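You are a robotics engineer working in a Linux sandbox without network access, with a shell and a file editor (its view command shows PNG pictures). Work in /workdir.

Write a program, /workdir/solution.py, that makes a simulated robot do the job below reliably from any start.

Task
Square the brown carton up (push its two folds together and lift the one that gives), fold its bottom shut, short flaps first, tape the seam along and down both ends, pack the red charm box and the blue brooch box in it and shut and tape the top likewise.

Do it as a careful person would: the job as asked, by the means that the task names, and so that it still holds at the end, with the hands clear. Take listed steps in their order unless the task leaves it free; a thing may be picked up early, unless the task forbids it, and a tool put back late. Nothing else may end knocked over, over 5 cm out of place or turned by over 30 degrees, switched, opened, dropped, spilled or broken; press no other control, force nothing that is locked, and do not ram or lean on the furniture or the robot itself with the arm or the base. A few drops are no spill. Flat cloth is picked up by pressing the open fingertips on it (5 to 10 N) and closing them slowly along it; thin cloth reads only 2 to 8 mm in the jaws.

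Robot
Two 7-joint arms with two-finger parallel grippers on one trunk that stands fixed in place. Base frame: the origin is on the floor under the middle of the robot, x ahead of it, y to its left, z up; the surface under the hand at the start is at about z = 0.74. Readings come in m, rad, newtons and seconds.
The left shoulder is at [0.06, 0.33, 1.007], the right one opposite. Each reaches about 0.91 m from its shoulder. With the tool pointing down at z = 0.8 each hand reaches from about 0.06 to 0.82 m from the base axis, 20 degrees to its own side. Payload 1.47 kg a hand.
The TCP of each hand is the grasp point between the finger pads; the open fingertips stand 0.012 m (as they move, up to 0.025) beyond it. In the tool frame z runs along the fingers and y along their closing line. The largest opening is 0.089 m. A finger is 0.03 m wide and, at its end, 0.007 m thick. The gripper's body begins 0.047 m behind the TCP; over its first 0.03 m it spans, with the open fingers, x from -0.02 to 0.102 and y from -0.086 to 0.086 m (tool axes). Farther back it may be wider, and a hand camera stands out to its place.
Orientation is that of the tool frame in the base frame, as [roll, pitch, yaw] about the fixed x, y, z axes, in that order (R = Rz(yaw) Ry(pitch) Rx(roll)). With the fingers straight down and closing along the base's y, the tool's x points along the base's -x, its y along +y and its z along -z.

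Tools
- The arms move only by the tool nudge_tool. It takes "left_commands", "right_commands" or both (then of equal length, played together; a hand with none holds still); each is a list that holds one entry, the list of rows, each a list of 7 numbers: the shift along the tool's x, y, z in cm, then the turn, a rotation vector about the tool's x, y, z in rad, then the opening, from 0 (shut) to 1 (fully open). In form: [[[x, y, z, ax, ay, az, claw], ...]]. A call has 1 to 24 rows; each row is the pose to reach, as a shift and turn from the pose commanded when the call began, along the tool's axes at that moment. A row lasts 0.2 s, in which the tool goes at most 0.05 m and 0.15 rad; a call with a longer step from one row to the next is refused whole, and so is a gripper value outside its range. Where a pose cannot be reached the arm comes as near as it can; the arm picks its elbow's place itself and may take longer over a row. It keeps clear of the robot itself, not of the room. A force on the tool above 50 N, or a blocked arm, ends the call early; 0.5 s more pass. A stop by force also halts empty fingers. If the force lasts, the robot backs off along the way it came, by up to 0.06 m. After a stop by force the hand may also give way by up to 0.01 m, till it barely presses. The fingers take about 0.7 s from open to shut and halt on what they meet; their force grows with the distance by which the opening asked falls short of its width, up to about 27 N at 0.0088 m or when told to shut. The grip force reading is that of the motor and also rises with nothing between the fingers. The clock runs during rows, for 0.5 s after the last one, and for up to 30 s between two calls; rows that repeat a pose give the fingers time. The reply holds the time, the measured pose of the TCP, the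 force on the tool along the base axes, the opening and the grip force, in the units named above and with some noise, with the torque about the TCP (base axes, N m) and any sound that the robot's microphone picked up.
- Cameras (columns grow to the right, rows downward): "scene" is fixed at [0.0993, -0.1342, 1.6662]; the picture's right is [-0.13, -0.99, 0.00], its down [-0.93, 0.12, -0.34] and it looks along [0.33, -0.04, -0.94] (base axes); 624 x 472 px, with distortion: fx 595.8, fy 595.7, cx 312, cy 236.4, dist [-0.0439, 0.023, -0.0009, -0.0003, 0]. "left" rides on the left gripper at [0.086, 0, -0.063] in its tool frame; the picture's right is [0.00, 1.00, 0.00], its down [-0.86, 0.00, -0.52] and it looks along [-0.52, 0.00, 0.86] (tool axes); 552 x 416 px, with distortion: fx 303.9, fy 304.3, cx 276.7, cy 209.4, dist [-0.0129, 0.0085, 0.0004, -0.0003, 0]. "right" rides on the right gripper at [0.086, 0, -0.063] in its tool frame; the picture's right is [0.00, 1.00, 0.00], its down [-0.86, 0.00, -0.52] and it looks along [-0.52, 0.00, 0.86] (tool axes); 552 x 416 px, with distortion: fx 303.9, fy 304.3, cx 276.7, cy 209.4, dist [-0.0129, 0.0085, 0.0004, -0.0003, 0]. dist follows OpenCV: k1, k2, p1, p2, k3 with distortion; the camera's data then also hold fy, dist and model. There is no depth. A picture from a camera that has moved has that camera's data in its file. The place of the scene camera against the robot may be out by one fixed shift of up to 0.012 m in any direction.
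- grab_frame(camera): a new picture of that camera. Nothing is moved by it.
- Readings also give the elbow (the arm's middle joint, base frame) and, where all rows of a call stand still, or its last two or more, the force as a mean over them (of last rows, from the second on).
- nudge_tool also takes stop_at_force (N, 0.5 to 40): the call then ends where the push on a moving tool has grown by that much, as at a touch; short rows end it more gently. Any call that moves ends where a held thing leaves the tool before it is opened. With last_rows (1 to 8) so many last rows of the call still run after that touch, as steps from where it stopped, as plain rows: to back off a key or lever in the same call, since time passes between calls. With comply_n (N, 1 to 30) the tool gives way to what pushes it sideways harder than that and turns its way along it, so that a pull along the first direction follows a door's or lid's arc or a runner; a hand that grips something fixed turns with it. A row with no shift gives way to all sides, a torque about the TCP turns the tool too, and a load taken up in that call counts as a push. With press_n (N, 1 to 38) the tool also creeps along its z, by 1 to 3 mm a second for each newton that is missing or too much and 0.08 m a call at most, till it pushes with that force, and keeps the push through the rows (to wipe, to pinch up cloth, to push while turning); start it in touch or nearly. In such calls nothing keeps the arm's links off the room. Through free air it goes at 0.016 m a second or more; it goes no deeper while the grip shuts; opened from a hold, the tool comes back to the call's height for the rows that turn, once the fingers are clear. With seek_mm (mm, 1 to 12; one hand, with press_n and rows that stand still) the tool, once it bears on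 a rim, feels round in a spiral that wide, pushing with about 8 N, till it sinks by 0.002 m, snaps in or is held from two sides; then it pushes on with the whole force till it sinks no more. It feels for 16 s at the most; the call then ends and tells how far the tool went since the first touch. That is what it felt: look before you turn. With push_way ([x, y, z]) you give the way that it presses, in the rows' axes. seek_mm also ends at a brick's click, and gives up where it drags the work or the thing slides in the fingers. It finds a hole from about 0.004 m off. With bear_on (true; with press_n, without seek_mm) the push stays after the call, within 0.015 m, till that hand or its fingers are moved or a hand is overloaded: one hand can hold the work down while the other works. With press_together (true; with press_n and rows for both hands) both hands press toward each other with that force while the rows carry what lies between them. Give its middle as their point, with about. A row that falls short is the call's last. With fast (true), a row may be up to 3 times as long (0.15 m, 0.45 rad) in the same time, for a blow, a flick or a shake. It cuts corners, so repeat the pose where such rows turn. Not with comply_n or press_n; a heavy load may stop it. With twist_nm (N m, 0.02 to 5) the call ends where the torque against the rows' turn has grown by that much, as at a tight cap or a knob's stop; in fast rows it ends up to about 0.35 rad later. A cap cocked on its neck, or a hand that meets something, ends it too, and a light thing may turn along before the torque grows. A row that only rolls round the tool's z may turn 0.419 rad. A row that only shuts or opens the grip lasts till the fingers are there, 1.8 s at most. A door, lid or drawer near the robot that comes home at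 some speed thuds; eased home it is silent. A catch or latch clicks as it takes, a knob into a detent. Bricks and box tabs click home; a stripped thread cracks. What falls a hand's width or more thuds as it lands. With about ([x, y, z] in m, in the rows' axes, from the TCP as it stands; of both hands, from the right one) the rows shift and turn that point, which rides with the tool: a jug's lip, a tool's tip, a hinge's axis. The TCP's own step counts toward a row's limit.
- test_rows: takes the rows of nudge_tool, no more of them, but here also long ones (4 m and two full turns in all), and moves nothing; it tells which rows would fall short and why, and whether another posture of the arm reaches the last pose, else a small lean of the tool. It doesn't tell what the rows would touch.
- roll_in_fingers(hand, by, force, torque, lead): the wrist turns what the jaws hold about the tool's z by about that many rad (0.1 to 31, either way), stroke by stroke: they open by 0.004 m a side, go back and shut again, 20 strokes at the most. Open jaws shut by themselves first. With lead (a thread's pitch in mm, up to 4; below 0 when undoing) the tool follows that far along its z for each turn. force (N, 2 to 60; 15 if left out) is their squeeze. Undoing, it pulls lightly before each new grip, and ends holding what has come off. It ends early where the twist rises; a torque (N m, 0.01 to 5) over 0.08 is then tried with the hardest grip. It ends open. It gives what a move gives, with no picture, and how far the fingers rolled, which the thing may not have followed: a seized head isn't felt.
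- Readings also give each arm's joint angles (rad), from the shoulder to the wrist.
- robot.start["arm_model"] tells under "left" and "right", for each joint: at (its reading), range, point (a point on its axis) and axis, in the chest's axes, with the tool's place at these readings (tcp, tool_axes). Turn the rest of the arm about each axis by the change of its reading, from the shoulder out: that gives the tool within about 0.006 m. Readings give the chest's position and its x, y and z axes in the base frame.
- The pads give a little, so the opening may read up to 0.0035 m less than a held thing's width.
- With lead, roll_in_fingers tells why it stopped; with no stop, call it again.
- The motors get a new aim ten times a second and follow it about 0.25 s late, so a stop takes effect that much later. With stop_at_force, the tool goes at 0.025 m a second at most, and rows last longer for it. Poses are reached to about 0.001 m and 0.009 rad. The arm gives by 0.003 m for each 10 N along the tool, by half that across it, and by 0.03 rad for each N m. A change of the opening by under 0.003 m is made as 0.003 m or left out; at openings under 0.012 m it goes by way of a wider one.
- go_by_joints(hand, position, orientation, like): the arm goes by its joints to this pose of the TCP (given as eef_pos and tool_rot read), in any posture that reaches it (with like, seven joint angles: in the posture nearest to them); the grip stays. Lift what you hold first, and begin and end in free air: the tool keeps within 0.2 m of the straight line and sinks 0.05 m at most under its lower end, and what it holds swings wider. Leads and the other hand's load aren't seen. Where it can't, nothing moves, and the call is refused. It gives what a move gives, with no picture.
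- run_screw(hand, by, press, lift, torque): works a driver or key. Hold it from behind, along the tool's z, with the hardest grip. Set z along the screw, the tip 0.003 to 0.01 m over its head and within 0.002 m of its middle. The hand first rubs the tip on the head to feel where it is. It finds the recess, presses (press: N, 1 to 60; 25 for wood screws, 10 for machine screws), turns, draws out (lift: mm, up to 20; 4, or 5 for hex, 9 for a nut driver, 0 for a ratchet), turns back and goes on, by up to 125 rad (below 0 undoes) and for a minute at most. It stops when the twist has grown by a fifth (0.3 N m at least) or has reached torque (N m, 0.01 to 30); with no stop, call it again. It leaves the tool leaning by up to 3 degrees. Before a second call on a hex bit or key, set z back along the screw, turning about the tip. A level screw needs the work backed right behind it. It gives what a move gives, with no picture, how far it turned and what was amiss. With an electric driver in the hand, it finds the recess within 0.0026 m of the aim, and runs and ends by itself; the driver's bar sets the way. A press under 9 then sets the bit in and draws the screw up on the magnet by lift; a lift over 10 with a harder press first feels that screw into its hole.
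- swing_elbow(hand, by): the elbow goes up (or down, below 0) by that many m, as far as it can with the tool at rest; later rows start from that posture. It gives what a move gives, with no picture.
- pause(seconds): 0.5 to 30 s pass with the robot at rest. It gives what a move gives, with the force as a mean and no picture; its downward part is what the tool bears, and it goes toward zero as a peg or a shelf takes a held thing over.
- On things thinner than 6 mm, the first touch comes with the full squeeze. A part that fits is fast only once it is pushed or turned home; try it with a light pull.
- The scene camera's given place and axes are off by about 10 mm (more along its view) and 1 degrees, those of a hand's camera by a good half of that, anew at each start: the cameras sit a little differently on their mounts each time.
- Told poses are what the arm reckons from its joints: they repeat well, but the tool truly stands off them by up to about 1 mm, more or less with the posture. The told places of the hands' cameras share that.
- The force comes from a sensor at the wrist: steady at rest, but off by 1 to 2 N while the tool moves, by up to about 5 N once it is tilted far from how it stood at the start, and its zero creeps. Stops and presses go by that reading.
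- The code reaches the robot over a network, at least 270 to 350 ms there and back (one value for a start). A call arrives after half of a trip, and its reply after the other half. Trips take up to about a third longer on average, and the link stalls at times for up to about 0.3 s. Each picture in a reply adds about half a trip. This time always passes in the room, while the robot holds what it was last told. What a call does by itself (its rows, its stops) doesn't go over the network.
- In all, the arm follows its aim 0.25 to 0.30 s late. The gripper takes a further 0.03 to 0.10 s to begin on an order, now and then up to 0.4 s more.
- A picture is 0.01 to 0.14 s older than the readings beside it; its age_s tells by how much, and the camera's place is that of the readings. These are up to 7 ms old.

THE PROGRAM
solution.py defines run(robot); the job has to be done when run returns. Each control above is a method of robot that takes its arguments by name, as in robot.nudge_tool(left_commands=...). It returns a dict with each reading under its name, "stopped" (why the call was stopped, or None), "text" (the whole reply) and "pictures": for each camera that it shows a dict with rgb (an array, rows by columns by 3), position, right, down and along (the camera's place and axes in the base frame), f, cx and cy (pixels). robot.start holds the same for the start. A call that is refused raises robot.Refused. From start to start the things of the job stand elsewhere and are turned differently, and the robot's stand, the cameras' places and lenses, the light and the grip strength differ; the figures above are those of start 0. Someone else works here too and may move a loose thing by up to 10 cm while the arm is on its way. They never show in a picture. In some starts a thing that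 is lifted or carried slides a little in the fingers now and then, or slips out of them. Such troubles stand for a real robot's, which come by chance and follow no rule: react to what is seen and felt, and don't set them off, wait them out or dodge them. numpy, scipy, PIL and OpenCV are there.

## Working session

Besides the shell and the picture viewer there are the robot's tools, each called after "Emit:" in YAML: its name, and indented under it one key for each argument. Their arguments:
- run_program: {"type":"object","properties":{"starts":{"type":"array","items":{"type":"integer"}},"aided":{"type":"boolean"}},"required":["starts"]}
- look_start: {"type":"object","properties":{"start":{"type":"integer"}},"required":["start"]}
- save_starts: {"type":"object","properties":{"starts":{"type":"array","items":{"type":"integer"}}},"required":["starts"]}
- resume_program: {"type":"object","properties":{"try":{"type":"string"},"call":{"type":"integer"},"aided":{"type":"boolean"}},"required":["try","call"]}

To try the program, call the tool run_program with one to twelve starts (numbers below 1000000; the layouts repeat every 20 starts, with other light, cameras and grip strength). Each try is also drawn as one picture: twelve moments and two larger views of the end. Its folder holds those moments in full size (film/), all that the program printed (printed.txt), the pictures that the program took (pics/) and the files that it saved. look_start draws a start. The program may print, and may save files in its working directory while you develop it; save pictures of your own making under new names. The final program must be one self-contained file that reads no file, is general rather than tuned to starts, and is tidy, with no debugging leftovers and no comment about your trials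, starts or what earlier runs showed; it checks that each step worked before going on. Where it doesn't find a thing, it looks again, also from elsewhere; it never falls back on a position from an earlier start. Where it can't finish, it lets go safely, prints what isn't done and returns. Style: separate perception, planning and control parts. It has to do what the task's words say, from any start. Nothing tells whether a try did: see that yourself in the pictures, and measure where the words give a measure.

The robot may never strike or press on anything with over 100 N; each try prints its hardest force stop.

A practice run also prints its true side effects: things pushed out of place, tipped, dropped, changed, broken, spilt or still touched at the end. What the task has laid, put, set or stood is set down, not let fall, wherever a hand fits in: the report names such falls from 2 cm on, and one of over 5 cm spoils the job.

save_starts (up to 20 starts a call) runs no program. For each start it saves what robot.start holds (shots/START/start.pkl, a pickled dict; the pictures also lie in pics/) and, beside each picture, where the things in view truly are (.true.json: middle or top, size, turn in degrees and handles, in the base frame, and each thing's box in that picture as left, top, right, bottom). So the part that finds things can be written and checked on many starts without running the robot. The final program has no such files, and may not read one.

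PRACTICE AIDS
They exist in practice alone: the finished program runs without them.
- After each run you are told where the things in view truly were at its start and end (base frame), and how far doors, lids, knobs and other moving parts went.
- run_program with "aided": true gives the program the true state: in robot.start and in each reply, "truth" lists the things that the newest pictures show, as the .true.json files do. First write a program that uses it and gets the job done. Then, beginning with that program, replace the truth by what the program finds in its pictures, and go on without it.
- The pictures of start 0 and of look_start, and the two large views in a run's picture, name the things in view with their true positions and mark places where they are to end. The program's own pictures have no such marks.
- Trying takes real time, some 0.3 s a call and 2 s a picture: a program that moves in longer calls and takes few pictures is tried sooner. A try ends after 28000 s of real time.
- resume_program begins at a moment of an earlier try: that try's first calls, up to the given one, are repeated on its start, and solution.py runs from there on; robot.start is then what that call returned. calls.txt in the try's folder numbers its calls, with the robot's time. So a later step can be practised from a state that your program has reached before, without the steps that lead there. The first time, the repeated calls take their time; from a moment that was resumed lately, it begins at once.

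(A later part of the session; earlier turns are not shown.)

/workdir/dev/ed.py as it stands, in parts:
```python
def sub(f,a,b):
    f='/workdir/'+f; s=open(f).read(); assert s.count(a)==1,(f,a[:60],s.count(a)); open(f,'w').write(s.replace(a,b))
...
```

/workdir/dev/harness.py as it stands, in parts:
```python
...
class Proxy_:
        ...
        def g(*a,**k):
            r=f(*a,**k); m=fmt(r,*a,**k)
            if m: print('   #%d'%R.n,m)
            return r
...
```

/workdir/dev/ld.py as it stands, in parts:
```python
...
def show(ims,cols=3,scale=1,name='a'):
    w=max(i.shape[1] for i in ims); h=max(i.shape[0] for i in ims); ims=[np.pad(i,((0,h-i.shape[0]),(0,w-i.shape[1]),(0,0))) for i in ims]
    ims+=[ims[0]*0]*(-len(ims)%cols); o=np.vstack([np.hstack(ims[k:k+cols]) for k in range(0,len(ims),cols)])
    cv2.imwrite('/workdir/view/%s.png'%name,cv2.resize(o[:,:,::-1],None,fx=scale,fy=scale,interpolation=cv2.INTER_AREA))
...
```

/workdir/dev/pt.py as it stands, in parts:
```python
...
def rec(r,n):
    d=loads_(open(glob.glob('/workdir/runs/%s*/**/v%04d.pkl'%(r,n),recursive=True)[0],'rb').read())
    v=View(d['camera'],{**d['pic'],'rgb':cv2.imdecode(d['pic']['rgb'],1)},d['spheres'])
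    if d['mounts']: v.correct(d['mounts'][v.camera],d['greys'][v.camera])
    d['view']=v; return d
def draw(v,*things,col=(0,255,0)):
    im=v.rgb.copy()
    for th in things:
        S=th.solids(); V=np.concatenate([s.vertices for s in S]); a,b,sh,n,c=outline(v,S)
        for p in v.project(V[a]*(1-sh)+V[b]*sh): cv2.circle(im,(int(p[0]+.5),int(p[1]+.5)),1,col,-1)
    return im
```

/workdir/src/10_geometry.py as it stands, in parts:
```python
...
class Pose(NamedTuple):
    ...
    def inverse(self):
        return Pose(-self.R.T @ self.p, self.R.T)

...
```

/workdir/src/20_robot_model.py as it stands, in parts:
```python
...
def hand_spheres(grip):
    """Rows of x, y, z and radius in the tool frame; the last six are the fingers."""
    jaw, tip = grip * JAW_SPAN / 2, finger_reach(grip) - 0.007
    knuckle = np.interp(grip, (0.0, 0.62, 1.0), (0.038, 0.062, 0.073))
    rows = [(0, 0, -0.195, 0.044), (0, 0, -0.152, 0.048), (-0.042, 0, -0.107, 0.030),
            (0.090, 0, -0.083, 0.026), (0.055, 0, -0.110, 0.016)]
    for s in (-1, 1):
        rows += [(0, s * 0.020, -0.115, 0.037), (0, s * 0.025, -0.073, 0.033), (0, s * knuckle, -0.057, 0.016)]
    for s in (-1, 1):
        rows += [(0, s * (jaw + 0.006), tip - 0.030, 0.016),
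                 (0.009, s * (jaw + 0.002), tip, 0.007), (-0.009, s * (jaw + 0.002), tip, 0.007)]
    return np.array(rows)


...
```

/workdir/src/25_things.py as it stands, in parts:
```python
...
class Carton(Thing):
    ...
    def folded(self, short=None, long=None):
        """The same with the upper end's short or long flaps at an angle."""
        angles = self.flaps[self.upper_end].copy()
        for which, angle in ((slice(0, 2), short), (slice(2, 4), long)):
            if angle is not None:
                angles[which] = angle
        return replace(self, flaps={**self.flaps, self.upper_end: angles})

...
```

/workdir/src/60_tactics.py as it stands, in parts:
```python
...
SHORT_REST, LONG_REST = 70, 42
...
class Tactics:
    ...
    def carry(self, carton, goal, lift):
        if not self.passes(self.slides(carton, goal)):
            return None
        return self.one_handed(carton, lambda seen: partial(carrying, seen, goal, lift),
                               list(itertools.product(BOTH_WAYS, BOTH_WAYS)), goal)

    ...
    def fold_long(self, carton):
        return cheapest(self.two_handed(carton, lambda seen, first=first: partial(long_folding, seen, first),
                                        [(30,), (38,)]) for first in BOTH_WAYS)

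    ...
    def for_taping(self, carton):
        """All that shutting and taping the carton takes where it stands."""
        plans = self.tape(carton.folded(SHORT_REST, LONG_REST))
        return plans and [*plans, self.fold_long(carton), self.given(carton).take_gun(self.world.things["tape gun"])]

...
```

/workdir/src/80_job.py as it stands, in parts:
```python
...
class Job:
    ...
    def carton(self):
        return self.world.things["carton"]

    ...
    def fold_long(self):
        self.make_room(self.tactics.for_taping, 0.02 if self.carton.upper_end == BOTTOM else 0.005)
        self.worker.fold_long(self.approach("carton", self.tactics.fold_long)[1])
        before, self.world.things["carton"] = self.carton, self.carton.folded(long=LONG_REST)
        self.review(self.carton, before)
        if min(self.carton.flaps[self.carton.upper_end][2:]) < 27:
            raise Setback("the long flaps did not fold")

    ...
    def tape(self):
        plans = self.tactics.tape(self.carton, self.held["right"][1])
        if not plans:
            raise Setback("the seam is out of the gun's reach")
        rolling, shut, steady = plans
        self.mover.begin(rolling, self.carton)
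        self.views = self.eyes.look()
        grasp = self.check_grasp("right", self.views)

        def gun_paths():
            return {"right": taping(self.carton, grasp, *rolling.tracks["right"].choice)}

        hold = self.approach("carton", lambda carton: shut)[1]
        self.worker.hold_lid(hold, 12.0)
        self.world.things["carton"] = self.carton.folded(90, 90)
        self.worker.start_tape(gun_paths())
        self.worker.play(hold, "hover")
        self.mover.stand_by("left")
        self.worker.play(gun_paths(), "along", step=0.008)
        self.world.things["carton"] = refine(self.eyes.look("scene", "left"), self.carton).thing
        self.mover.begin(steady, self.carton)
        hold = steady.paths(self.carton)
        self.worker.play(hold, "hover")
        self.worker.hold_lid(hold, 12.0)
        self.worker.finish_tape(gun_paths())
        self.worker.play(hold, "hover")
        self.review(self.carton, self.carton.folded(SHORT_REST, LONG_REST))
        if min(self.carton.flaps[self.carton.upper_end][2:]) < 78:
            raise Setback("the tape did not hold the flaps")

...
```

```bash
cd /workdir && cat dev/mk.py dev/harness.py dev/wl.py dev/pt.py dev/ed.py dev/t_plan.py; cat /tmp/a.py; ls runs | tail -8
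```

```text
# usage: mk.py [from=run:k] [end=k] [verb=a,b] [exp=file] [retry=1]
import sys,glob,base64,zlib,pickletools
a=dict(x.split('=') for x in sys.argv[1:]); st=''
src=''.join(open(f).read() for f in sorted(glob.glob('/workdir/src/[1-8]*.py')))+open('/workdir/dev/harness.py').read()
if 'from' in a:
    r,k=a['from'].split(':'); d=glob.glob('/workdir/runs/%s*'%r)[0]; b=open(glob.glob(d+'/**/state_%02d.pkl'%int(k),recursive=True)[0],'rb').read(); st=base64.b64encode(zlib.compress(b)).decode()
    g={'__name__':'__main__'}; exec(src,g); print('resume',d.split('/')[-1],'call',g['loads_'](b)['n'])
src+='STATE_=%r\nEND_=%s\nVERB_=%r\nRETRY_=%s\n'%(st,a.get('end',99),a['verb'].split(',') if 'verb' in a else [],a.get('retry',0))
if 'exp' in a: src+=open(a['exp']).read()
open('/workdir/solution.py','w').write(src); compile(src,'s','exec')


# ---------------- dev harness ----------------
import pickle,base64,io,time,traceback,zlib
np.set_printoptions(precision=3,suppress=True,linewidth=200)
G_=globals()
class Pk_(pickle.Pickler):
    def persistent_id(s,o):
        n=getattr(o,'__name__',None)
        return n if isinstance(n,str) and callable(o) and G_.get(n) is o and getattr(o,'__module__','')==G_['Pose'].__module__ else None
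class Un_(pickle.Unpickler):
    def persistent_load(s,n): return G_[n]
def dumps_(o): b=io.BytesIO(); Pk_(b).dump(o); return b.getvalue()
def loads_(b): return Un_(io.BytesIO(b)).load()
class Proxy_:
    def __init__(s,r,n,extra): s.r=r; s.n=n; s.start={**extra,**r.start}; s.Refused=r.Refused; s.T={}; s.last=s.start; s.live={}
    def __getattr__(s,k):
        def f(**a):
            s.n+=1
            rep=getattr(s.r,k)(**a); s.last=rep
            t=rep.get('truth') or []; s.live={x['name']:x for x in (t['things'] if isinstance(t,dict) else t)}; s.T.update(s.live)
            h=[l for l in rep['text'].split('\n') if l.startswith('heard')]
            if rep['stopped'] or (h and 'rip' not in h[0]): print('   #%d %s'%(s.n,k),(rep['stopped'] or '')[:70],*h)
            return rep
        return f
def angles_(T):
    g=lambda n:'%.0f'%T['brown carton '+n]['now'] if 'brown carton '+n in T else '?'
    fl=[','.join(g('%s %s flap'%(w,e)) for w in ('left','right','front','back')).replace('-0','0') for e in ('bottom','top')]
    c=T.get('brown carton',{'centre':[0,0]})['centre']
    return 'sk%s %s @%.0f,%.0f'%(g('left wall'),' '.join(e+f for e,f in zip('BT',fl) if set(f)-set('01,?')),c[0]*1000,c[1]*1000)
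def err_(th,T):
    n={'carton':'brown carton','red box':'red charm box','blue box':'blue brooch box','tape gun':'red tape gun'}[th.name]
    if n not in T: return '?'
    c=vec(*T[n]['centre'])
    if th.name=='carton':
        w=th.panels()[[6,9]].mean(1); p=w[norm(w-c).argmin()]; dy=wrap(th.yaw-T[n]['yaw'],90)
    elif th.name=='tape gun': p=th.middle; dy=wrap(th.yaw-T[n]['yaw'])
    else: p=th.pose.p; dy=wrap(th.yaw-T[n]['yaw']+90,180)
    return '%.0f,%.0f,%.0f/%.1f'%(*(p-c)*1000,dy)
def desc_(c): return '%.0f,%.0f,%.0f sk%.0f %s'%(*c.pose.p[:2]*1000,c.yaw,c.skew,','.join('%.0f'%a for a in c.flaps[c.upper_end]) if c.upper_end else '')
def save_(job,k):
    s=dict(k=k,n=job.hands.robot.n,job={a:getattr(job,a) for a in vars(job) if a not in('hands','planner','eyes','mover','worker','views','approach')},
           hands={a:getattr(job.hands,a) for a in('aim','load')},eyes={a:getattr(job.eyes,a) for a in('mounts','greys')},
           mover={a:getattr(job.mover,a) for a in('allowed','standing_by')},random=job.planner.random,
           extra={a:job.hands.robot.start[a] for a in('arm_model','chest position','chest axes')})
    open('state_%02d.pkl'%k,'wb').write(dumps_(s))
def spy_(job,R):
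    view0=job.hands.view; log=[]
    def view(camera,pic):
        hulls=[job.hands.arms[s].hull(job.hands.joints(s),hand_spheres(job.hands.pose(s).grip)) for s in SIDES]
        d={**pic,'rgb':cv2.imencode('.png',np.asarray(pic['rgb'],np.uint8))[1]}
        rec=dict(n=R.n,camera=camera,pic=d,spheres=np.concatenate([np.c_[c,r] for c,r in hulls]),T=dict(R.live),world=job.world,held=job.held,tools={s:job.hands.pose(s) for s in SIDES},mounts=job.eyes.mounts,greys=job.eyes.greys)
        open('v%04d.pkl'%R.n,'wb').write(dumps_(rec)); return view0(camera,pic)
    job.hands.view=view
    def wrapg(name,fmt):
        f=G_[name]
        def g(*a,**k):
            r=f(*a,**k); m=fmt(r,*a,**k)
            if m: print('   #%d'%R.n,m)
            return r
        G_[name]=g
    def seen(r,*a,**k):
        if r.thing.name=='carton': return 'see %s s%.2f err %s | %s'%(desc_(r.thing),r.support,err_(r.thing,R.T),angles_(R.T) if R.T else '')
        if r.support<ENOUGH_SUPPORT[r.thing.name]+0.1 or r.thing.distance(a[2][0])>0.006: return 'see %s s%.2f err %s'%(r.thing.name,r.support,err_(r.thing,R.T))
    wrapg('follow_up',seen)
    wrapg('refine_held',lambda r,v,th:'held %s s%.2f d %s %s err %s'%(th.name,r.support,(th.pose.inverse().carry(r.thing.pose).p*1000).round(0),np.degrees(to_rotvec(th.pose.R.T@r.thing.pose.R)).round(1),err_(r.thing,R.T)))
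    ap=job.approach
    def approach(name,planning):
        t0=time.time(); plan,paths=ap(name,planning); th=job.world.things[name]
        print('   #%d at %s cost %.2f %s err %s %s'%(R.n,name,plan.cost,{s[0]:t.choice for s,t in plan.tracks.items() if len(str(t.choice))<50},err_(th,R.T),'-> '+desc_(plan.goal) if plan.goal else '')); return plan,paths
    job.approach=approach
    if VERB_:
        pl=job.worker.play
        def play(paths,*st,**k):
            if len(st)>1 and any(x+'*' in VERB_ for x in st):
                for x in st: play(paths,x,**k)
                return
            if st[0]+'*' in VERB_:
                for i in range(len(next(iter(paths.values()))[st[0]])): play({s:{st[0]+'.':[p[st[0]][i]]} for s,p in paths.items()},st[0]+'.',**k)
                return
            try: return pl(paths,*st,**k)
            finally:
                H=job.hands
                if st[-1] in VERB_ or st[-1][-1]==".": print('     #%d %s'%(R.n,st[-1]),*('%s F%s e%s o%.1f'%(s[0],H.force(s).round(1),((H.pose(s).p-H.aim[s].p)*1000).round(0),H.opening(s)*1000) for s in paths),angles_(R.T) if R.T else '')
        job.worker.play=play
def run(robot):
    S=loads_(zlib.decompress(base64.b64decode(STATE_))) if STATE_ else None
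    R=Proxy_(robot,S['n'] if S else 0,S['extra'] if S else {}); job=Job(R); k0=0
    if S:
        k0=S['k']; vars(job).update(S['job']); vars(job.hands).update(S['hands']); vars(job.eyes).update(S['eyes']); vars(job.mover).update(S['mover']); job.planner.random=S['random']; job.adopt(job.world)
    spy_(job,R); t0=time.time()
    if 'EXP_' in G_: return EXP_(job,R)
    for k,(name,step) in enumerate(job.steps()):
        if k<k0: continue
        if k: save_(job,k)
        if k>=END_: break
        print('[%d] %s #%d t=%.0f real %.0f'%(k,name,R.n,job.hands.reading['clock'],time.time()-t0))
        try:
            if hasattr(job,'attempt') and RETRY_:
                if not job.attempt(name,step): break
            else: step()
        except Exception as e:
            print('FAIL #%d'%R.n,repr(e) if isinstance(e,Setback) else traceback.format_exc()[-900:]); break
    print('end #%d t=%.0f real %.0f'%(R.n,job.hands.reading['clock'],time.time()-t0))
exec(open('/workdir/dev/ld.py').read())
WS=pickle.load(open('/workdir/dev/worlds.pkl','rb'))
H=Hands(Fake(start(0))); P=Planner(H.arms)
def world(s):
    (tp,_,w),lf,th=WS[s]; W=World(Table(Pose(*tp),w),[Block(*b) for b in lf])
    for t in (Carton.flat(),Box.lying('red'),Box.lying('blue'),Gun.lying()): W.things[t.name]=t.placed(*th[t.name])
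    return W,Tactics(P,W)
def standing(end):
    return Carton(Pose(np.zeros(3),frame(UP*end,X))).settled()
def why(side,skill,choice,blocks,work=(),load=NO_LOAD,seeds=12):
    arm=P.arms[side]; path=skill(*choice); st=[k for k,v in path.items() for _ in v]; path=sum(path.values(),[])
    p=np.array([x.p for x in path]); R=np.array([x.R for x in path]); hand=np.array([np.r_[hand_spheres(x.grip),load] for x in path])
    body=len(hand[0])-len(load)-FINGER_SPHERES; tool=p[:,None]+hand[...,:3]@R.swapaxes(-1,-2); gaps=block_gaps(tool,hand[0,:,3],blocks)
    gaps[...,:body]=np.minimum(gaps[...,:body],tool[...,:body,2]-hand[0,:body,3]-TABLE)-0.003
    s=norm(p-0.22*R[...,2]-arm.shoulder); k=np.unravel_index(gaps.argmin(),gaps.shape)
    o='%s %s room %.3f@%s/%d stretch %.2f-%.2f'%(side,choice if len(str(choice))<40 else '',gaps.min(),st[k[0]],k[1],s.min(),s.max())
    q=arm.seeds(p[:1],R[:1],seeds)[0]; Q=np.zeros((len(q),0,7))
    for t in range(len(p)):
        q,m=arm.solve(p[t],R[t],q,8 if t==0 else 4,0.1*(t==0)*(np.arange(len(q))%2)[:,None]); g=(m<0.001)&(arm.leeway(q)>0.12)
        if not g.any(): return print(o,'IK lost at',t,st[t],m.min().round(4),q[m.argmin()].round(2))
        q,Q=q[g],np.concatenate([Q,q[:,None]],1)[g]
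    c,r=arm.hull(Q,hand); L=slice(Arm.TRUNK,len(Arm.LINKS))
    print(o,'n',len(Q),'link',np.minimum(block_gaps(c[...,L,:],r[L],[*blocks,*work]),c[...,L,2]-r[L]-TABLE).min((1,2)).max().round(3),'self',self_gap(c,r).min(1).max().round(3))
def pairwhy(skill,vl,vr,blocks,work=()):
    a=P.tracks('left',skill,[vl],blocks,work); b=P.tracks('right',skill,[vr],blocks,work)
    if not a: why('left',skill,vl,blocks,work)
    if not b: why('right',skill,vr,blocks,work)
    if a and b:
        x,y=max(itertools.product(a,b),key=lambda t:t[0].gap(t[1])-0.001*(t[0].cost+t[1].cost)); G=sphere_gap(x.centres,x.radii,y.centres,y.radii); t=G.argmin(); g=norm(x.centres[t][:,None]-y.centres[t])-x.radii[:,None]-y.radii
        print('cost %.2f %.2f gap %.3f at %d %s spheres'%(x.cost,y.cost,G[t],t,x.stages[t]),np.array(np.unravel_index(g.argmin(),g.shape))-16,'q',x.q.min(0).round(1),x.q.max(0).round(1),y.q.min(0).round(1),y.q.max(0).round(1))
exec(open('/workdir/dev/ld.py').read()); exec(open('/workdir/dev/harness.py').read().split('def run(robot)')[0])
def state(r,k): return loads_(open(glob.glob('/workdir/runs/%s*/**/state_%02d.pkl'%(r,k),recursive=True)[0],'rb').read())
def rec(r,n):
    d=loads_(open(glob.glob('/workdir/runs/%s*/**/v%04d.pkl'%(r,n),recursive=True)[0],'rb').read())
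    v=View(d['camera'],{**d['pic'],'rgb':cv2.imdecode(d['pic']['rgb'],1)},d['spheres'])
    if d['mounts']: v.correct(d['mounts'][v.camera],d['greys'][v.camera])
    d['view']=v; return d
def draw(v,*things,col=(0,255,0)):
    im=v.rgb.copy()
    for th in things:
        S=th.solids(); V=np.concatenate([s.vertices for s in S]); a,b,sh,n,c=outline(v,S)
        for p in v.project(V[a]*(1-sh)+V[b]*sh): cv2.circle(im,(int(p[0]+.5),int(p[1]+.5)),1,col,-1)
    return im
def sub(f,a,b):
    f='/workdir/'+f; s=open(f).read(); assert s.count(a)==1,(f,a[:60],s.count(a)); open(f,'w').write(s.replace(a,b))
def between(f,a,b,new):
    f='/workdir/'+f; s=open(f).read(); i=s.index(a); j=s.index(b,i+1) if b else len(s); open(f,'w').write(s[:i]+new+s[j:])
exec(open('/workdir/dev/wl.py').read())
import collections
CNT=collections.Counter()
for n in ('drag','square','tip','carry','fold_short','fold_long','tape','pack','take_box'):
    def wrapf(f,n=n):
        def g(*a,**k):
            t0=time.time(); r=f(*a,**k); CNT[n]+=1; CNT[n+'_ok']+=bool(r); CNT[n+'_t']+=time.time()-t0; return r
        return g
    setattr(Tactics,n,wrapf(getattr(Tactics,n)))
def d(p,t0): return '%.1f@%d,%d,%d %ds'%(p.cost,*p.goal.pose.p[:2]*100,p.goal.yaw,time.time()-t0) if p else 'NONE'
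def cs(ps): return ' '.join('%.1f'%p.cost for p in ps)
V=os.environ.get('V')
def one(s):
    W,T=world(s); c=W.things['carton']; o=['%d'%s]
    def go(tag,f):
        nonlocal c
        CNT.clear(); t0=time.time(); p=f(); o.append(tag+' '+d(p,t0))
        if V: print(o[-1],{k:round(v) for k,v in CNT.items()},flush=True)
        if not p: raise Setback
        c=W.things['carton']=p.goal
    tapeneed=T.for_taping
    try:
        if worst([T.square(c)])>0.9: go('drag',lambda:T.drag_to_square(c))
        go('sq',lambda:T.square(c))
        for _ in range(3):
            if c.upper_end!=BOTTOM: go('tip',lambda:T.tip_toward(c,BOTTOM,lambda x:[T.fold_short(x)]))
        o.append('short %.2f'%worst([T.fold_short(c)])); c=c.folded(84)
        go('carry',lambda:T.carry_for(c,tapeneed,0.02)); o.append('tape %s'%cs(tapeneed(c))); c=c.folded(90,90)
        for _ in range(4):
            if c.upper_end!=TOP: go('tip',lambda:T.tip_toward(c,TOP,lambda x:[T.carry(x,x,0.02)]))
        bx=[W.things['red box'],W.things['blue box']]
        pk=T.for_packing
        go('carry',lambda:T.carry_for(c,pk,0.02)); o.append('pack %s'%cs(pk(c))); del W.things['red box'],W.things['blue box']; c=c.folded(84)
        go('carry',lambda:T.carry_for(c,tapeneed,0.005)); o.append('tape %s'%cs(tapeneed(c)))
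    except Setback: pass
    print(' | '.join(o),flush=True)
for s in sys.argv[1:]: one(int(s))
exec(open('/workdir/dev/wl.py').read())
W,T=world(0); c=standing(BOTTOM).placed(vec(0.39,-0.18),-155); W.things['carton']=c
for first in (1,-1):
  for lean in (30,38): pairwhy(partial(long_folding,c,first),(-1,lean),(1,lean),W.blocks('carton'),c.blocks())
033_start0
034_start0
035_start0
036_start0
037_start0
038_start0
039_start0
040_start0
```

```bash
cd /workdir && export OMP_NUM_THREADS=1 OPENBLAS_NUM_THREADS=1 && python3 - <<'E'
exec(open('dev/ed.py').read())
sub('src/20_robot_model.py','(-0.042, 0, -0.107, 0.030)','(-0.036, 0, -0.107, 0.030)')
sub('src/60_tactics.py','[(30,), (38,)]','[(32,), (39,)]')
E
sed -i 's/(30,38)/(32,39)/' /tmp/a.py; python3 /tmp/a.py; grep -v '^ *#.*see' runs/040_start0/printed.txt | cut -c1-200 | head -30
```

```text
left (-1, 32) room 0.155@hold/15 stretch 0.44-0.63 IK lost at 13 cross 0.0 [ 1.35 -0.27 -0.38  2.27 -0.01  0.57  2.97]
left (-1, 39) room 0.146@second/3 stretch 0.41-0.63 IK lost at 13 cross 0.0 [ 1.35 -0.33 -0.39  2.4  -0.    0.38  2.94]
cost 1.31 0.42 gap 0.001 at 11 first spheres [2 2] q [ 0.8 -0.4  0.1  2.2  0.2  0.3  2.7] [0.8 0.1 0.2 2.3 0.3 0.6 2.8] [-0.1 -0.4 -0.1  1.9  0.1  0.9  0.9] [ 0.  -0.1  0.3  2.5  0.5  1.7  1.4]
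cost 0.68 0.43 gap 0.008 at 7 first spheres [11  2] q [ 0.7 -0.4  0.2  2.3  0.4  0.1  2.5] [0.7 0.1 0.3 2.4 0.6 0.5 2.6] [-0.1 -0.4 -0.2  1.9  0.1  0.9  0.8] [ 0.  -0.   0.3  2.5  0.6  1.7  1.4]
[4] fold the bottom's long flaps #168 t=253 real 0
FAIL #168 Setback("the carton is out of the hands' reach")
end #168 t=253 real 65
```

```bash
cd /workdir && export OMP_NUM_THREADS=1 OPENBLAS_NUM_THREADS=1 && python3 - <<'E'
exec(open('dev/ed.py').read())
sub('src/60_tactics.py','[(32,), (39,)]','[(37,)]')
E
sed -i 's/(32,39)/(37,)/' /tmp/a.py; python3 /tmp/a.py; python3 dev/mk.py from=038:4 end=5 'verb=hold,first*,second*,leave'
```

```text
left (-1, 37) room 0.150@second/3 stretch 0.42-0.63 IK lost at 13 cross 0.0 [ 1.35 -0.32 -0.39  2.37 -0.01  0.44  2.95]
cost 0.85 0.43 gap 0.006 at 7 first spheres [11  2] q [ 0.7 -0.4  0.2  2.3  0.4  0.1  2.6] [0.7 0.1 0.3 2.4 0.5 0.5 2.7] [-0.1 -0.4 -0.2  1.9  0.1  0.9  0.9] [ 0.  -0.1  0.3  2.5  0.6  1.7  1.4]
resume 038_start0 call 168
```

Emit:
resume_program:
  try: "038_start0"
  call: 168
  aided: true

```text
start 0: the program ran to its end; ended at 359 s after 55 calls; force stops 0; side effects: none; picture: runs/041_start0/film.png
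truly, at the start (base frame, m): brown carton middle [0.413, -0.212, 0.742], turned -109.0 degrees; red charm box middle [0.511, 0.015, 0.755], turned 173.0 degrees; brown carton inside top [0.371, -0.198, 0.818], turned -109.0 degrees; blue brooch box middle [0.338, -0.003, 0.757], turned 3.0 degrees; red tape gun middle [0.385, -0.55, 0.769], turned 1.0 degrees; brown carton right top flap middle [0.435, -0.41, 0.744], turned to -0.0 degrees (shut 90.0, open 0.0); brown carton back top flap middle [0.449, -0.383, 0.751], turned to 0.0 degrees (shut 90.0, open 0.0); brown carton back wall middle [0.365, -0.354, 0.751], turned to 178.0 degrees (shut 90.0, open 0.0); brown carton back bottom flap middle [0.281, -0.326, 0.751], turned to 0.0 degrees (shut 90.0, open 0.0); brown carton front top flap middle [0.497, -0.241, 0.742], turned to 0.0 degrees (shut 90.0, open 0.0); brown carton left bottom flap middle [0.342, -0.156, 0.748], turned to 0.0 degrees (shut 90.0, open 0.0); brown carton left top flap middle [0.503, -0.211, 0.748], turned to 0.0 degrees (shut 90.0, open 0.0); carton leaflet middle [0.668, -0.22, 0.873], turned -88.0 degrees; brown carton left wall middle [0.423, -0.184, 0.748], turned to 2.0 degrees (shut 90.0, open 0.0); brown carton front bottom flap middle [0.329, -0.184, 0.742], turned to 0.0 degrees (shut 90.0, open 0.0)
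truly, at the end (base frame, m): brown carton middle [0.435, -0.259, 0.866], turned 21.0 degrees; red charm box middle [0.511, 0.015, 0.755], turned 173.0 degrees; brown carton inside top [0.408, -0.187, 0.911], turned 21.0 degrees; blue brooch box middle [0.339, -0.002, 0.757], turned 3.0 degrees; brown carton back bottom flap middle [0.397, -0.141, 0.94], turned to 52.8 degrees (shut 90.0, open 0.0); brown carton back wall middle [0.387, -0.113, 0.866], turned to 92.6 degrees (shut 90.0, open 0.0); brown carton right bottom flap middle [0.475, -0.16, 0.914], turned to 88.8 degrees (shut 90.0, open 0.0); brown carton left bottom flap middle [0.347, -0.212, 0.914], turned to 88.6 degrees (shut 90.0, open 0.0); brown carton front bottom flap middle [0.426, -0.233, 0.944], turned to 45.2 degrees (shut 90.0, open 0.0); brown carton right wall middle [0.511, -0.148, 0.866], turned to 87.4 degrees (shut 90.0, open 0.0); red tape gun middle [0.385, -0.55, 0.769], turned 1.0 degrees; brown carton left wall middle [0.311, -0.224, 0.866], turned to 87.4 degrees (shut 90.0, open 0.0); brown carton back top flap middle [0.387, -0.113, 0.778], turned to 0.8 degrees (shut 90.0, open 0.0)
truly, parts that move: brown carton right top flap turns from 90 (shut) to 0 (open) degrees: -0 at the start, -0.1 to -0 on the way, -0.1 at the end; brown carton back top flap turns from 90 (shut) to 0 (open) degrees: 0 at the start, -1 to 0.8 on the way, 0.8 at the end; brown carton back wall turns from 90 (shut) to 0 (open) degrees: 178 at the start, 91.5 to 178 on the way, 92.6 at the end; brown carton back bottom flap turns from 90 (shut) to 0 (open) degrees: 0 at the start, -2.4 to 90.7 on the way, 52.8 at the end; brown carton front top flap turns from 90 (shut) to 0 (open) degrees: 0 at the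 start, 0 to 2.3 on the way, 0.5 at the end; brown carton left bottom flap turns from 90 (shut) to 0 (open) degrees: 0 at the start, 0 to 104.5 on the way, 88.6 at the end; brown carton left top flap turns from 90 (shut) to 0 (open) degrees: 0 at the start, 0 to 0 on the way, -0 at the end; brown carton left wall turns from 90 (shut) to 0 (open) degrees: 2 at the start, 2 to 88.5 on the way, 87.4 at the end
8 first. l F[-1.5  2.1  5.9] e[0. 0. 4.] o0.0 r F[ 0.3 -1.2  3.1] e[ 1. -1.  1.] o88.8 sk87 B104,105,0,11 T0,0,2,0 @436,-260
     #199 first. l F[-1.4  2.   8. ] e[ 1. -1.  7.] o0.0 r F[ 0.1 -1.2  2.9] e[ 1. -1.  1.] o88.8 sk87 B104,105,0,22 T0,0,2,0 @436,-260
     #200 first. l F[0.6 1.  7. ] e[ 1. -0.  6.] o0.0 r F[-0.4 -0.5  3.3] e[ 1. -0.  1.] o88.8 sk87 B104,105,0,36 T0,0,2,0 @436,-260
     #201 first. l F[0.2 1.1 5.2] e[1. 0. 5.] o0.0 r F[-0.2 -0.5  3. ] e[ 1. -0.  1.] o88.8 sk87 B104,105,0,49 T0,0,2,0 @436,-260
     #202 first. l F[-0.8  0.5  7.9] e[ 1. -1.  7.] o0.0 r F[-0.1 -0.6  2.9] e[ 1. -0.  1.] o88.8 sk87 B104,105,0,54 T0,0,2,0 @436,-260
     #203 first. l F[-0.2  0.1  7.1] e[ 1. -1.  6.] o0.0 r F[-0.3 -0.4  3. ] e[ 1. -0.  1.] o88.8 sk87 B104,105,0,66 T0,0,2,0 @436,-260
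     #204 first. l F[0.  0.5 6. ] e[ 1. -1.  4.] o0.0 r F[-0.4  0.   3. ] e[ 0. -0.  1.] o88.8 sk87 B104,105,0,80 @436,-260
     #205 first. l F[-1.   1.   7.4] e[ 1. -0.  5.] o0.0 r F[ 0.2 -0.4  2.8] e[ 1. -0.  1.] o88.8 sk87 B104,105,0,91 T0,0,2,0 @436,-260
     #207 second. l F[-0.2  0.7  8. ] e[ 1. -0.  6.] o0.0 r F[-1.2 -1.5  3.6] e[ 1. -1.  3.] o0.0 sk87 B90,90,2,90 T0,0,2,-1 @436,-261
     #208 second. l F[-0.7  2.1  8. ] e[ 1. -0.  6.] o0.0 r F[ 0.3 -2.7  6.6] e[ 1. -2.  4.] o0.0 sk87 B90,90,11,90 T0,0,2,-1 @436,-260
     #209 second. l F[-0.8  1.7  8.3] e[1. 0. 6.] o0.0 r F[ 0.9 -1.4  7.7] e[ 1. -1.  5.] o0.0 sk87 B90,90,24,90 T0,0,2,0 @436,-260
     #210 second. l F[-0.5  1.7  7.7] e[1. 0. 6.] o0.0 r F[-0.9 -1.6  4.9] e[ 1. -1.  4.] o0.0 sk87 B90,90,38,90 T0,0,2,0 @436,-260
     #211 second. l F[-0.6  1.7  8.2] e[1. 0. 6.] o0.0 r F[ 0.8 -1.2  3.7] e[ 1. -0.  3.] o0.0 sk87 B90,90,51,90 T0,0,2,0 @436,-260
     #212 second. l F[-0.9  1.9  8. ] e[ 1. -0.  6.] o0.0 r F[ 0.5 -0.6  6.8] e[ 1. -1.  4.] o0.0 sk87 B90,90,56,90 T0,0,2,-1 @436,-260
     #213 second. l F[-0.6  1.7  8.1] e[ 1. -0.  6.] o0.0 r F[ 0.8 -1.7  5.3] e[ 2. -1.  4.] o0.0 sk87 B90,90,68,90 T0,0,2,-1 @436,-260
     #214 second. l F[-1.1  2.1  8.4] e[1. 0. 6.] o0.0 r F[-0.1 -3.2  4.8] e[ 2. -1.  3.] o0.0 sk87 B90,90,81,90 T0,0,2,0 @436,-260
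     #215 second. l F[-1.   2.2  8.2] e[1. 0. 6.] o0.0 r F[ 0.6 -2.8  9. ] e[ 2. -2.  6.] o0.0 sk87 B90,90,90,90 T0,0,2,0 @436,-260
     #216 leave l F[ 0.  -0.3  0. ] e[-0.  0.  0.] o0.0 r F[ 0.  -0.2 -1.2] e[-0. -1.  0.] o0.0 sk87 B89,89,45,53 @435,-259
   #223 see 410,-186,21 sk87 66,65,49,46 s0.86 err -1,-0,1/0.0 | sk87 B89,89,45,53 @435,-259
end #223 t=358 real 196
```

```bash
cd /workdir && export OMP_NUM_THREADS=1 OPENBLAS_NUM_THREADS=1 && python3 - <<'E'
exec(open('dev/ed.py').read())
sub('src/60_tactics.py','70, 42','70, 48')
sub('src/60_tactics.py','carton.folded(SHORT_REST, LONG_REST)','carton.folded(90, LONG_REST)')
sub('src/80_job.py','self.carton.folded(long=LONG_REST)','self.carton.folded(90, LONG_REST)')
sub('src/80_job.py','self.carton.folded(SHORT_REST, LONG_REST)','self.carton.folded(90, LONG_REST)')
E
python3 dev/mk.py from=041:5 end=8 'verb=lift,press,stick,rise*,along,corner*,down,cut*,leave'
```

```text
resume 041_start0 call 223
```

Emit:
resume_program:
  try: "041_start0"
  call: 223
  aided: true

```text
start 0: the program ran to its end; ended at 507 s after 90 calls; force stops 0; side effects: none; picture: runs/042_start0/film.png
truly, at the start (base frame, m): brown carton middle [0.413, -0.212, 0.742], turned -109.0 degrees; red charm box middle [0.511, 0.015, 0.755], turned 173.0 degrees; brown carton inside top [0.371, -0.198, 0.818], turned -109.0 degrees; blue brooch box middle [0.338, -0.003, 0.757], turned 3.0 degrees; red tape gun middle [0.385, -0.55, 0.769], turned 1.0 degrees; brown carton right top flap middle [0.435, -0.41, 0.744], turned to -0.0 degrees (shut 90.0, open 0.0); brown carton back top flap middle [0.449, -0.383, 0.751], turned to 0.0 degrees (shut 90.0, open 0.0); brown carton back wall middle [0.365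, -0.354, 0.751], turned to 178.0 degrees (shut 90.0, open 0.0); brown carton back bottom flap middle [0.281, -0.326, 0.751], turned to 0.0 degrees (shut 90.0, open 0.0); brown carton front top flap middle [0.497, -0.241, 0.742], turned to 0.0 degrees (shut 90.0, open 0.0); brown carton left bottom flap middle [0.342, -0.156, 0.748], turned to 0.0 degrees (shut 90.0, open 0.0); brown carton left top flap middle [0.503, -0.211, 0.748], turned to 0.0 degrees (shut 90.0, open 0.0); carton leaflet middle [0.668, -0.22, 0.873], turned -88.0 degrees; brown carton left wall middle [0.423, -0.184, 0.748], turned to 2.0 degrees (shut 90.0, open 0.0); brown carton front bottom flap middle [0.329, -0.184, 0.742], turned to 0.0 degrees (shut 90.0, open 0.0)
truly, at the end (base frame, m): brown carton middle [0.438, -0.259, 0.866], turned 22.0 degrees; red charm box middle [0.511, 0.015, 0.755], turned 173.0 degrees; brown carton inside top [0.409, -0.188, 0.911], turned 22.0 degrees; blue brooch box middle [0.339, -0.002, 0.757], turned 3.0 degrees; brown carton back bottom flap middle [0.401, -0.15, 0.917], turned to 90.3 degrees (shut 90.0, open 0.0); brown carton back wall middle [0.387, -0.114, 0.866], turned to 92.6 degrees (shut 90.0, open 0.0); brown carton right bottom flap middle [0.475, -0.16, 0.913], turned to 90.0 degrees (shut 90.0, open 0.0); brown carton left bottom flap middle [0.349, -0.214, 0.913], turned to 90.0 degrees (shut 90.0, open 0.0); brown carton front bottom flap middle [0.424, -0.224, 0.917], turned to 90.3 degrees (shut 90.0, open 0.0); brown carton right wall middle [0.511, -0.147, 0.866], turned to 87.4 degrees (shut 90.0, open 0.0); red tape gun middle [0.386, -0.55, 0.769], turned 3.0 degrees; brown carton left wall middle [0.313, -0.226, 0.866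], turned to 87.4 degrees (shut 90.0, open 0.0); brown carton back top flap middle [0.387, -0.114, 0.778], turned to 0.6 degrees (shut 90.0, open 0.0)
truly, parts that move: brown carton right top flap turns from 90 (shut) to 0 (open) degrees: -0 at the start, -0.1 to -0 on the way, -0.1 at the end; brown carton back top flap turns from 90 (shut) to 0 (open) degrees: 0 at the start, -1.3 to 0.8 on the way, 0.6 at the end; brown carton back wall turns from 90 (shut) to 0 (open) degrees: 178 at the start, 91.5 to 178 on the way, 92.6 at the end; brown carton back bottom flap turns from 90 (shut) to 0 (open) degrees: 0 at the start, -2.4 to 90.7 on the way, 90.3 at the end; brown carton front top flap turns from 90 (shut) to 0 (open) degrees: 0 at the start, 0 to 2.3 on the way, 0.7 at the end; brown carton left bottom flap turns from 90 (shut) to 0 (open) degrees: 0 at the start, 0 to 104.5 on the way, 90 at the end; brown carton left top flap turns from 90 (shut) to 0 (open) degrees: 0 at the start, 0 to 0 on the way, -0 at the end; brown carton left wall turns from 90 (shut) to 0 (open) degrees: 2 at the start, 2 to 88.5 on the way, 87.4 at the end
[5] take the tape gun #223 t=359 real 0
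   #231 at tape gun cost 1.16 {} err -0,1,0/1.4 
     #234 lift r F[-0.1 -0.1 -4.8] e[0. 0. 0.] o22.0 sk87 B89,89,45,53 @435,-259
[6] tape the bottom #234 t=378 real 26
   #242 held tape gun s0.40 d [ 4.  1. -6.] [0.2 1.  0.4] err 1,2,-2/-22.7
   #250 at carton cost 0.52 {'l': (-1, 1, 0, 0)} err 1,-0,1/-0.1 
     #252 press l F[ 0.2 -0.2  8.4] e[ 1. -1.  7.] o46.3 sk87 B90,90,86,88 @435,-259
     #258 stick r F[ 3.4  1.3 -5.4] e[1. 1. 1.] o22.0 sk87 B90,90,90,90 @436,-260
     #259 rise. r F[ 0.8  0.7 -4.7] e[-0. -0.  0.] o22.0 sk87 B90,90,90,90 @436,-260
     #260 rise. r F[ 1.7  0.9 -2.9] e[1. 0. 1.] o22.0 sk87 B90,90,90,90 @436,-260
     #261 rise. r F[1.1 1.2 4. ] e[ 0. -0.  4.] o22.0 sk87 B90,90,90,90 @436,-260
     #267 along r F[ 0.4  0.2 -0.9] e[-0.  0.  1.] o22.0 sk87 B90,90,90,90 @436,-260
     #277 press l F[ 0.2 -0.3  1.2] e[0. 0. 1.] o0.0 sk87 B90,90,90,90 @436,-260
     #281 corner. r F[-0.7  0.5 -4.2] e[-1.  0.  0.] o22.0 sk87 B90,90,90,90 T0,0,0,-1 @436,-261
     #282 corner. r F[ 0.7  0.3 -5.4] e[-0.  0.  0.] o22.0 sk87 B90,90,90,90 T0,0,0,-1 @436,-261
     #283 corner. r F[-0.4  0.3 -5.3] e[-0. -0.  0.] o22.0 sk87 B90,90,90,90 T0,0,0,-1 @436,-261
     #284 corner. r F[-0.1  0.2 -5.3] e[ 0. -0. -0.] o22.0 sk87 B90,90,90,90 T0,0,0,-1 @436,-261
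     #285 corner. r F[-5.  -1.6 -5.4] e[-1. -1. -0.] o22.0 sk87 B90,90,90,90 T0,0,0,-1 @438,-262
     #286 down r F[-3.3 -1.2 -5.4] e[-1. -1. -0.] o22.4 sk87 B90,90,90,90 T0,0,0,-1 @438,-261
   #287 nudge_tool  heard: snap
     #287 cut. r F[-6.5 -1.6 -3. ] e[-1. -1. -0.] o22.4 sk87 B90,90,90,90 T0,0,0,-1 @439,-261
     #288 cut. r F[-3.8 -1.3 -4.8] e[-1. -0. -0.] o22.4 sk87 B90,90,90,90 T0,0,0,-1 @439,-261
     #289 leave r F[ 0.1  0.4 -5.3] e[ 0.  0. -0.] o22.0 sk87 B90,90,90,90 T0,0,0,-1 @439,-261
   #297 see 412,-188,22 sk88 87,89,90,89 s0.79 err 1,-1,1/-0.1 | sk87 B90,90,90,90 @438,-259
[7] put the tape gun back #297 t=479 real 270
   #304 nudge_tool stopped in row 7 (right hand): the force on the tool changed by as muc
     #306 leave r F[-0.1  0.  -0.7] e[ 1. -0.  0.] o48.9 sk87 B90,90,90,90 @438,-259
   #313 see 412,-188,22 sk88 86,87,89,87 s0.89 err 1,-1,1/-0.0 | sk87 B90,90,90,90 @438,-259
   #313 see tape gun s0.83 err 0,1,0/0.7
end #313 t=505 real 312
```

View /workdir/runs/042_start0/film.png

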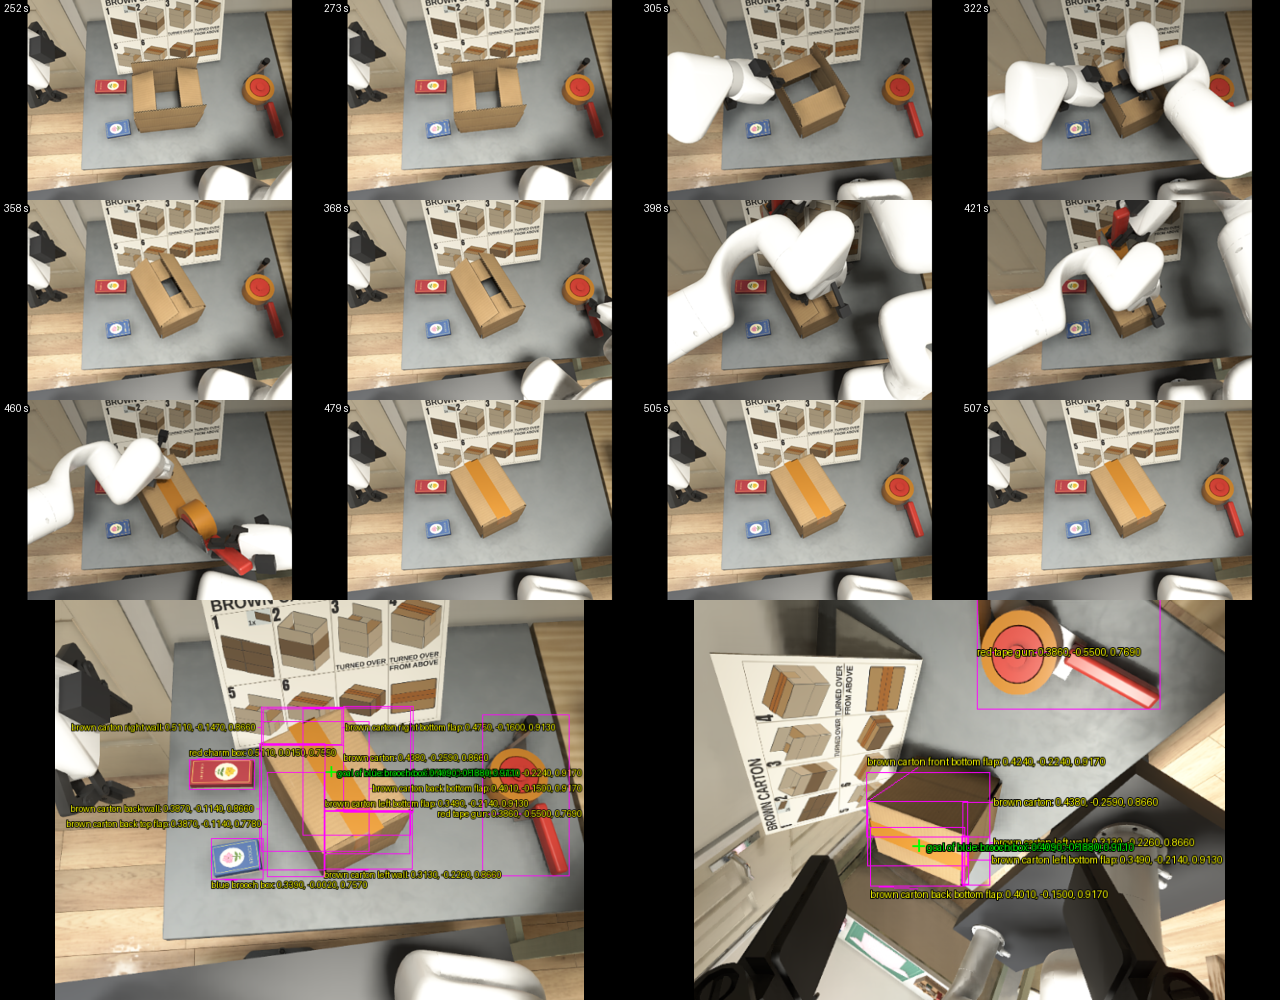

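```bash
cd /workdir && ls runs/042_start0 runs/042_start0/pics | head -80; cat dev/ld.py; cat dev/sheet.py
```

```text
runs/042_start0:
calls.txt
film
film.png
pics
printed.txt
solution.py
state_05.pkl
state_06.pkl
state_07.pkl
state_08.pkl
v0229.pkl
v0230.pkl
v0240.pkl
v0241.pkl
v0242.pkl
v0248.pkl
v0249.pkl
v0268.pkl
v0269.pkl
v0295.pkl
v0296.pkl
v0297.pkl
v0311.pkl
v0312.pkl
v0313.pkl

runs/042_start0/pics:
265_right.json
265_right.png
271_scene.json
271_scene.png
272_right.json
272_right.png
282_scene.json
282_scene.png
283_left.json
283_left.png
284_right.json
284_right.png
290_scene.json
290_scene.png
291_left.json
291_left.png
311_scene.json
311_scene.png
312_left.json
312_left.png
339_scene.json
339_scene.png
340_left.json
340_left.png
341_right.json
341_right.png
356_scene.json
356_scene.png
357_left.json
357_left.png
358_right.json
358_right.png
import sys,pickle,time,glob,json,os
exec(''.join(open(f).read() for f in sorted(glob.glob('/workdir/src/[1-8]*.py'))))
np.set_printoptions(precision=3,suppress=True,linewidth=200)
SURV=sorted(glob.glob('/workdir/runs/03[012]_start*/survey.pkl'),key=lambda f:int(f.split('start')[1].split('/')[0]))
def start(s): return pickle.load(open('/workdir/shots/%d/start.pkl'%s,'rb'))
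def shot_truth(s):
    T={}
    for f in glob.glob('/workdir/shots/%d/pics/*.true.json'%s):
        d=json.load(open(f)); T.update({t['name']:t for t in (d['things'] if isinstance(d,dict) else d)})
    return T
def survey(f,cal=True):
    s=int(f.split('start')[1].split('/')[0]); data,T=pickle.load(open(f,'rb')); T={**shot_truth(s),**T}
    views=[View(*d) for d in data]
    if cal:
        c=f[:-4]+'_cal.pkl'
        if not os.path.exists(c): pickle.dump({k:tuple(v) for k,v in calibrate(views).items()},open(c,'wb'))
        fx={k:Pose(*v) for k,v in pickle.load(open(c,'rb')).items()}
        for c in fx:
            own=[v for v in views if v.camera==c]
            for v in own: v.correct(fx[c],(0,0))
            g=table_tint(own)
            for v in own: v.correct(fx[c],g)
    return s,views,T
def show(ims,cols=3,scale=1,name='a'):
    w=max(i.shape[1] for i in ims); h=max(i.shape[0] for i in ims); ims=[np.pad(i,((0,h-i.shape[0]),(0,w-i.shape[1]),(0,0))) for i in ims]
    ims+=[ims[0]*0]*(-len(ims)%cols); o=np.vstack([np.hstack(ims[k:k+cols]) for k in range(0,len(ims),cols)])
    cv2.imwrite('/workdir/view/%s.png'%name,cv2.resize(o[:,:,::-1],None,fx=scale,fy=scale,interpolation=cv2.INTER_AREA))
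class Fake:
    def __init__(s,st): s.start=st
import cv2,sys,numpy as np
def sheet(files,out,cols,scale=1.0,labels=None):
    ims=[]
    for i,f in enumerate(files):
        im=cv2.imread(f) if isinstance(f,str) else f
        im=cv2.resize(im,None,fx=scale,fy=scale,interpolation=cv2.INTER_AREA if scale<1 else cv2.INTER_CUBIC)
        cv2.putText(im,str(labels[i]) if labels else str(i),(5,20),cv2.FONT_HERSHEY_SIMPLEX,0.6,(0,255,255),2)
        ims.append(im)
    h=max(i.shape[0] for i in ims);w=max(i.shape[1] for i in ims)
    rows=(len(ims)+cols-1)//cols
    S=np.zeros((h*rows,w*cols,3),np.uint8)
    for i,im in enumerate(ims):
        r,c=divmod(i,cols);S[r*h:r*h+im.shape[0],c*w:c*w+im.shape[1]]=im
    cv2.imwrite(out,S)
if __name__=='__main__':
    import os
    sheet(sys.argv[4:],sys.argv[1],int(sys.argv[2]),float(sys.argv[3]),[os.path.basename(f)[:-4] for f in sys.argv[4:]])
```

```bash
cd /workdir && export OMP_NUM_THREADS=1 OPENBLAS_NUM_THREADS=1; cat > /tmp/b.py <<'E'
exec(open('/workdir/dev/pt.py').read())
ims=[]
for n in (240,241,242):
    d=rec('042',n); th,g=d['held']['right']; gun=replace(th,pose=d['tools']['right'].carry(g.inverse())); ims.append(draw(d['view'],gun))
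for n in (269,312,313): ims.append(rec('042',n)['view'].rgb)
show(ims,3,0.85)
E
python3 /tmp/b.py; python3 dev/mk.py from=042:8 end=12 'verb=pinch,turn,lift,down,near,carry'
```

```text
resume 042_start0 call 313
```

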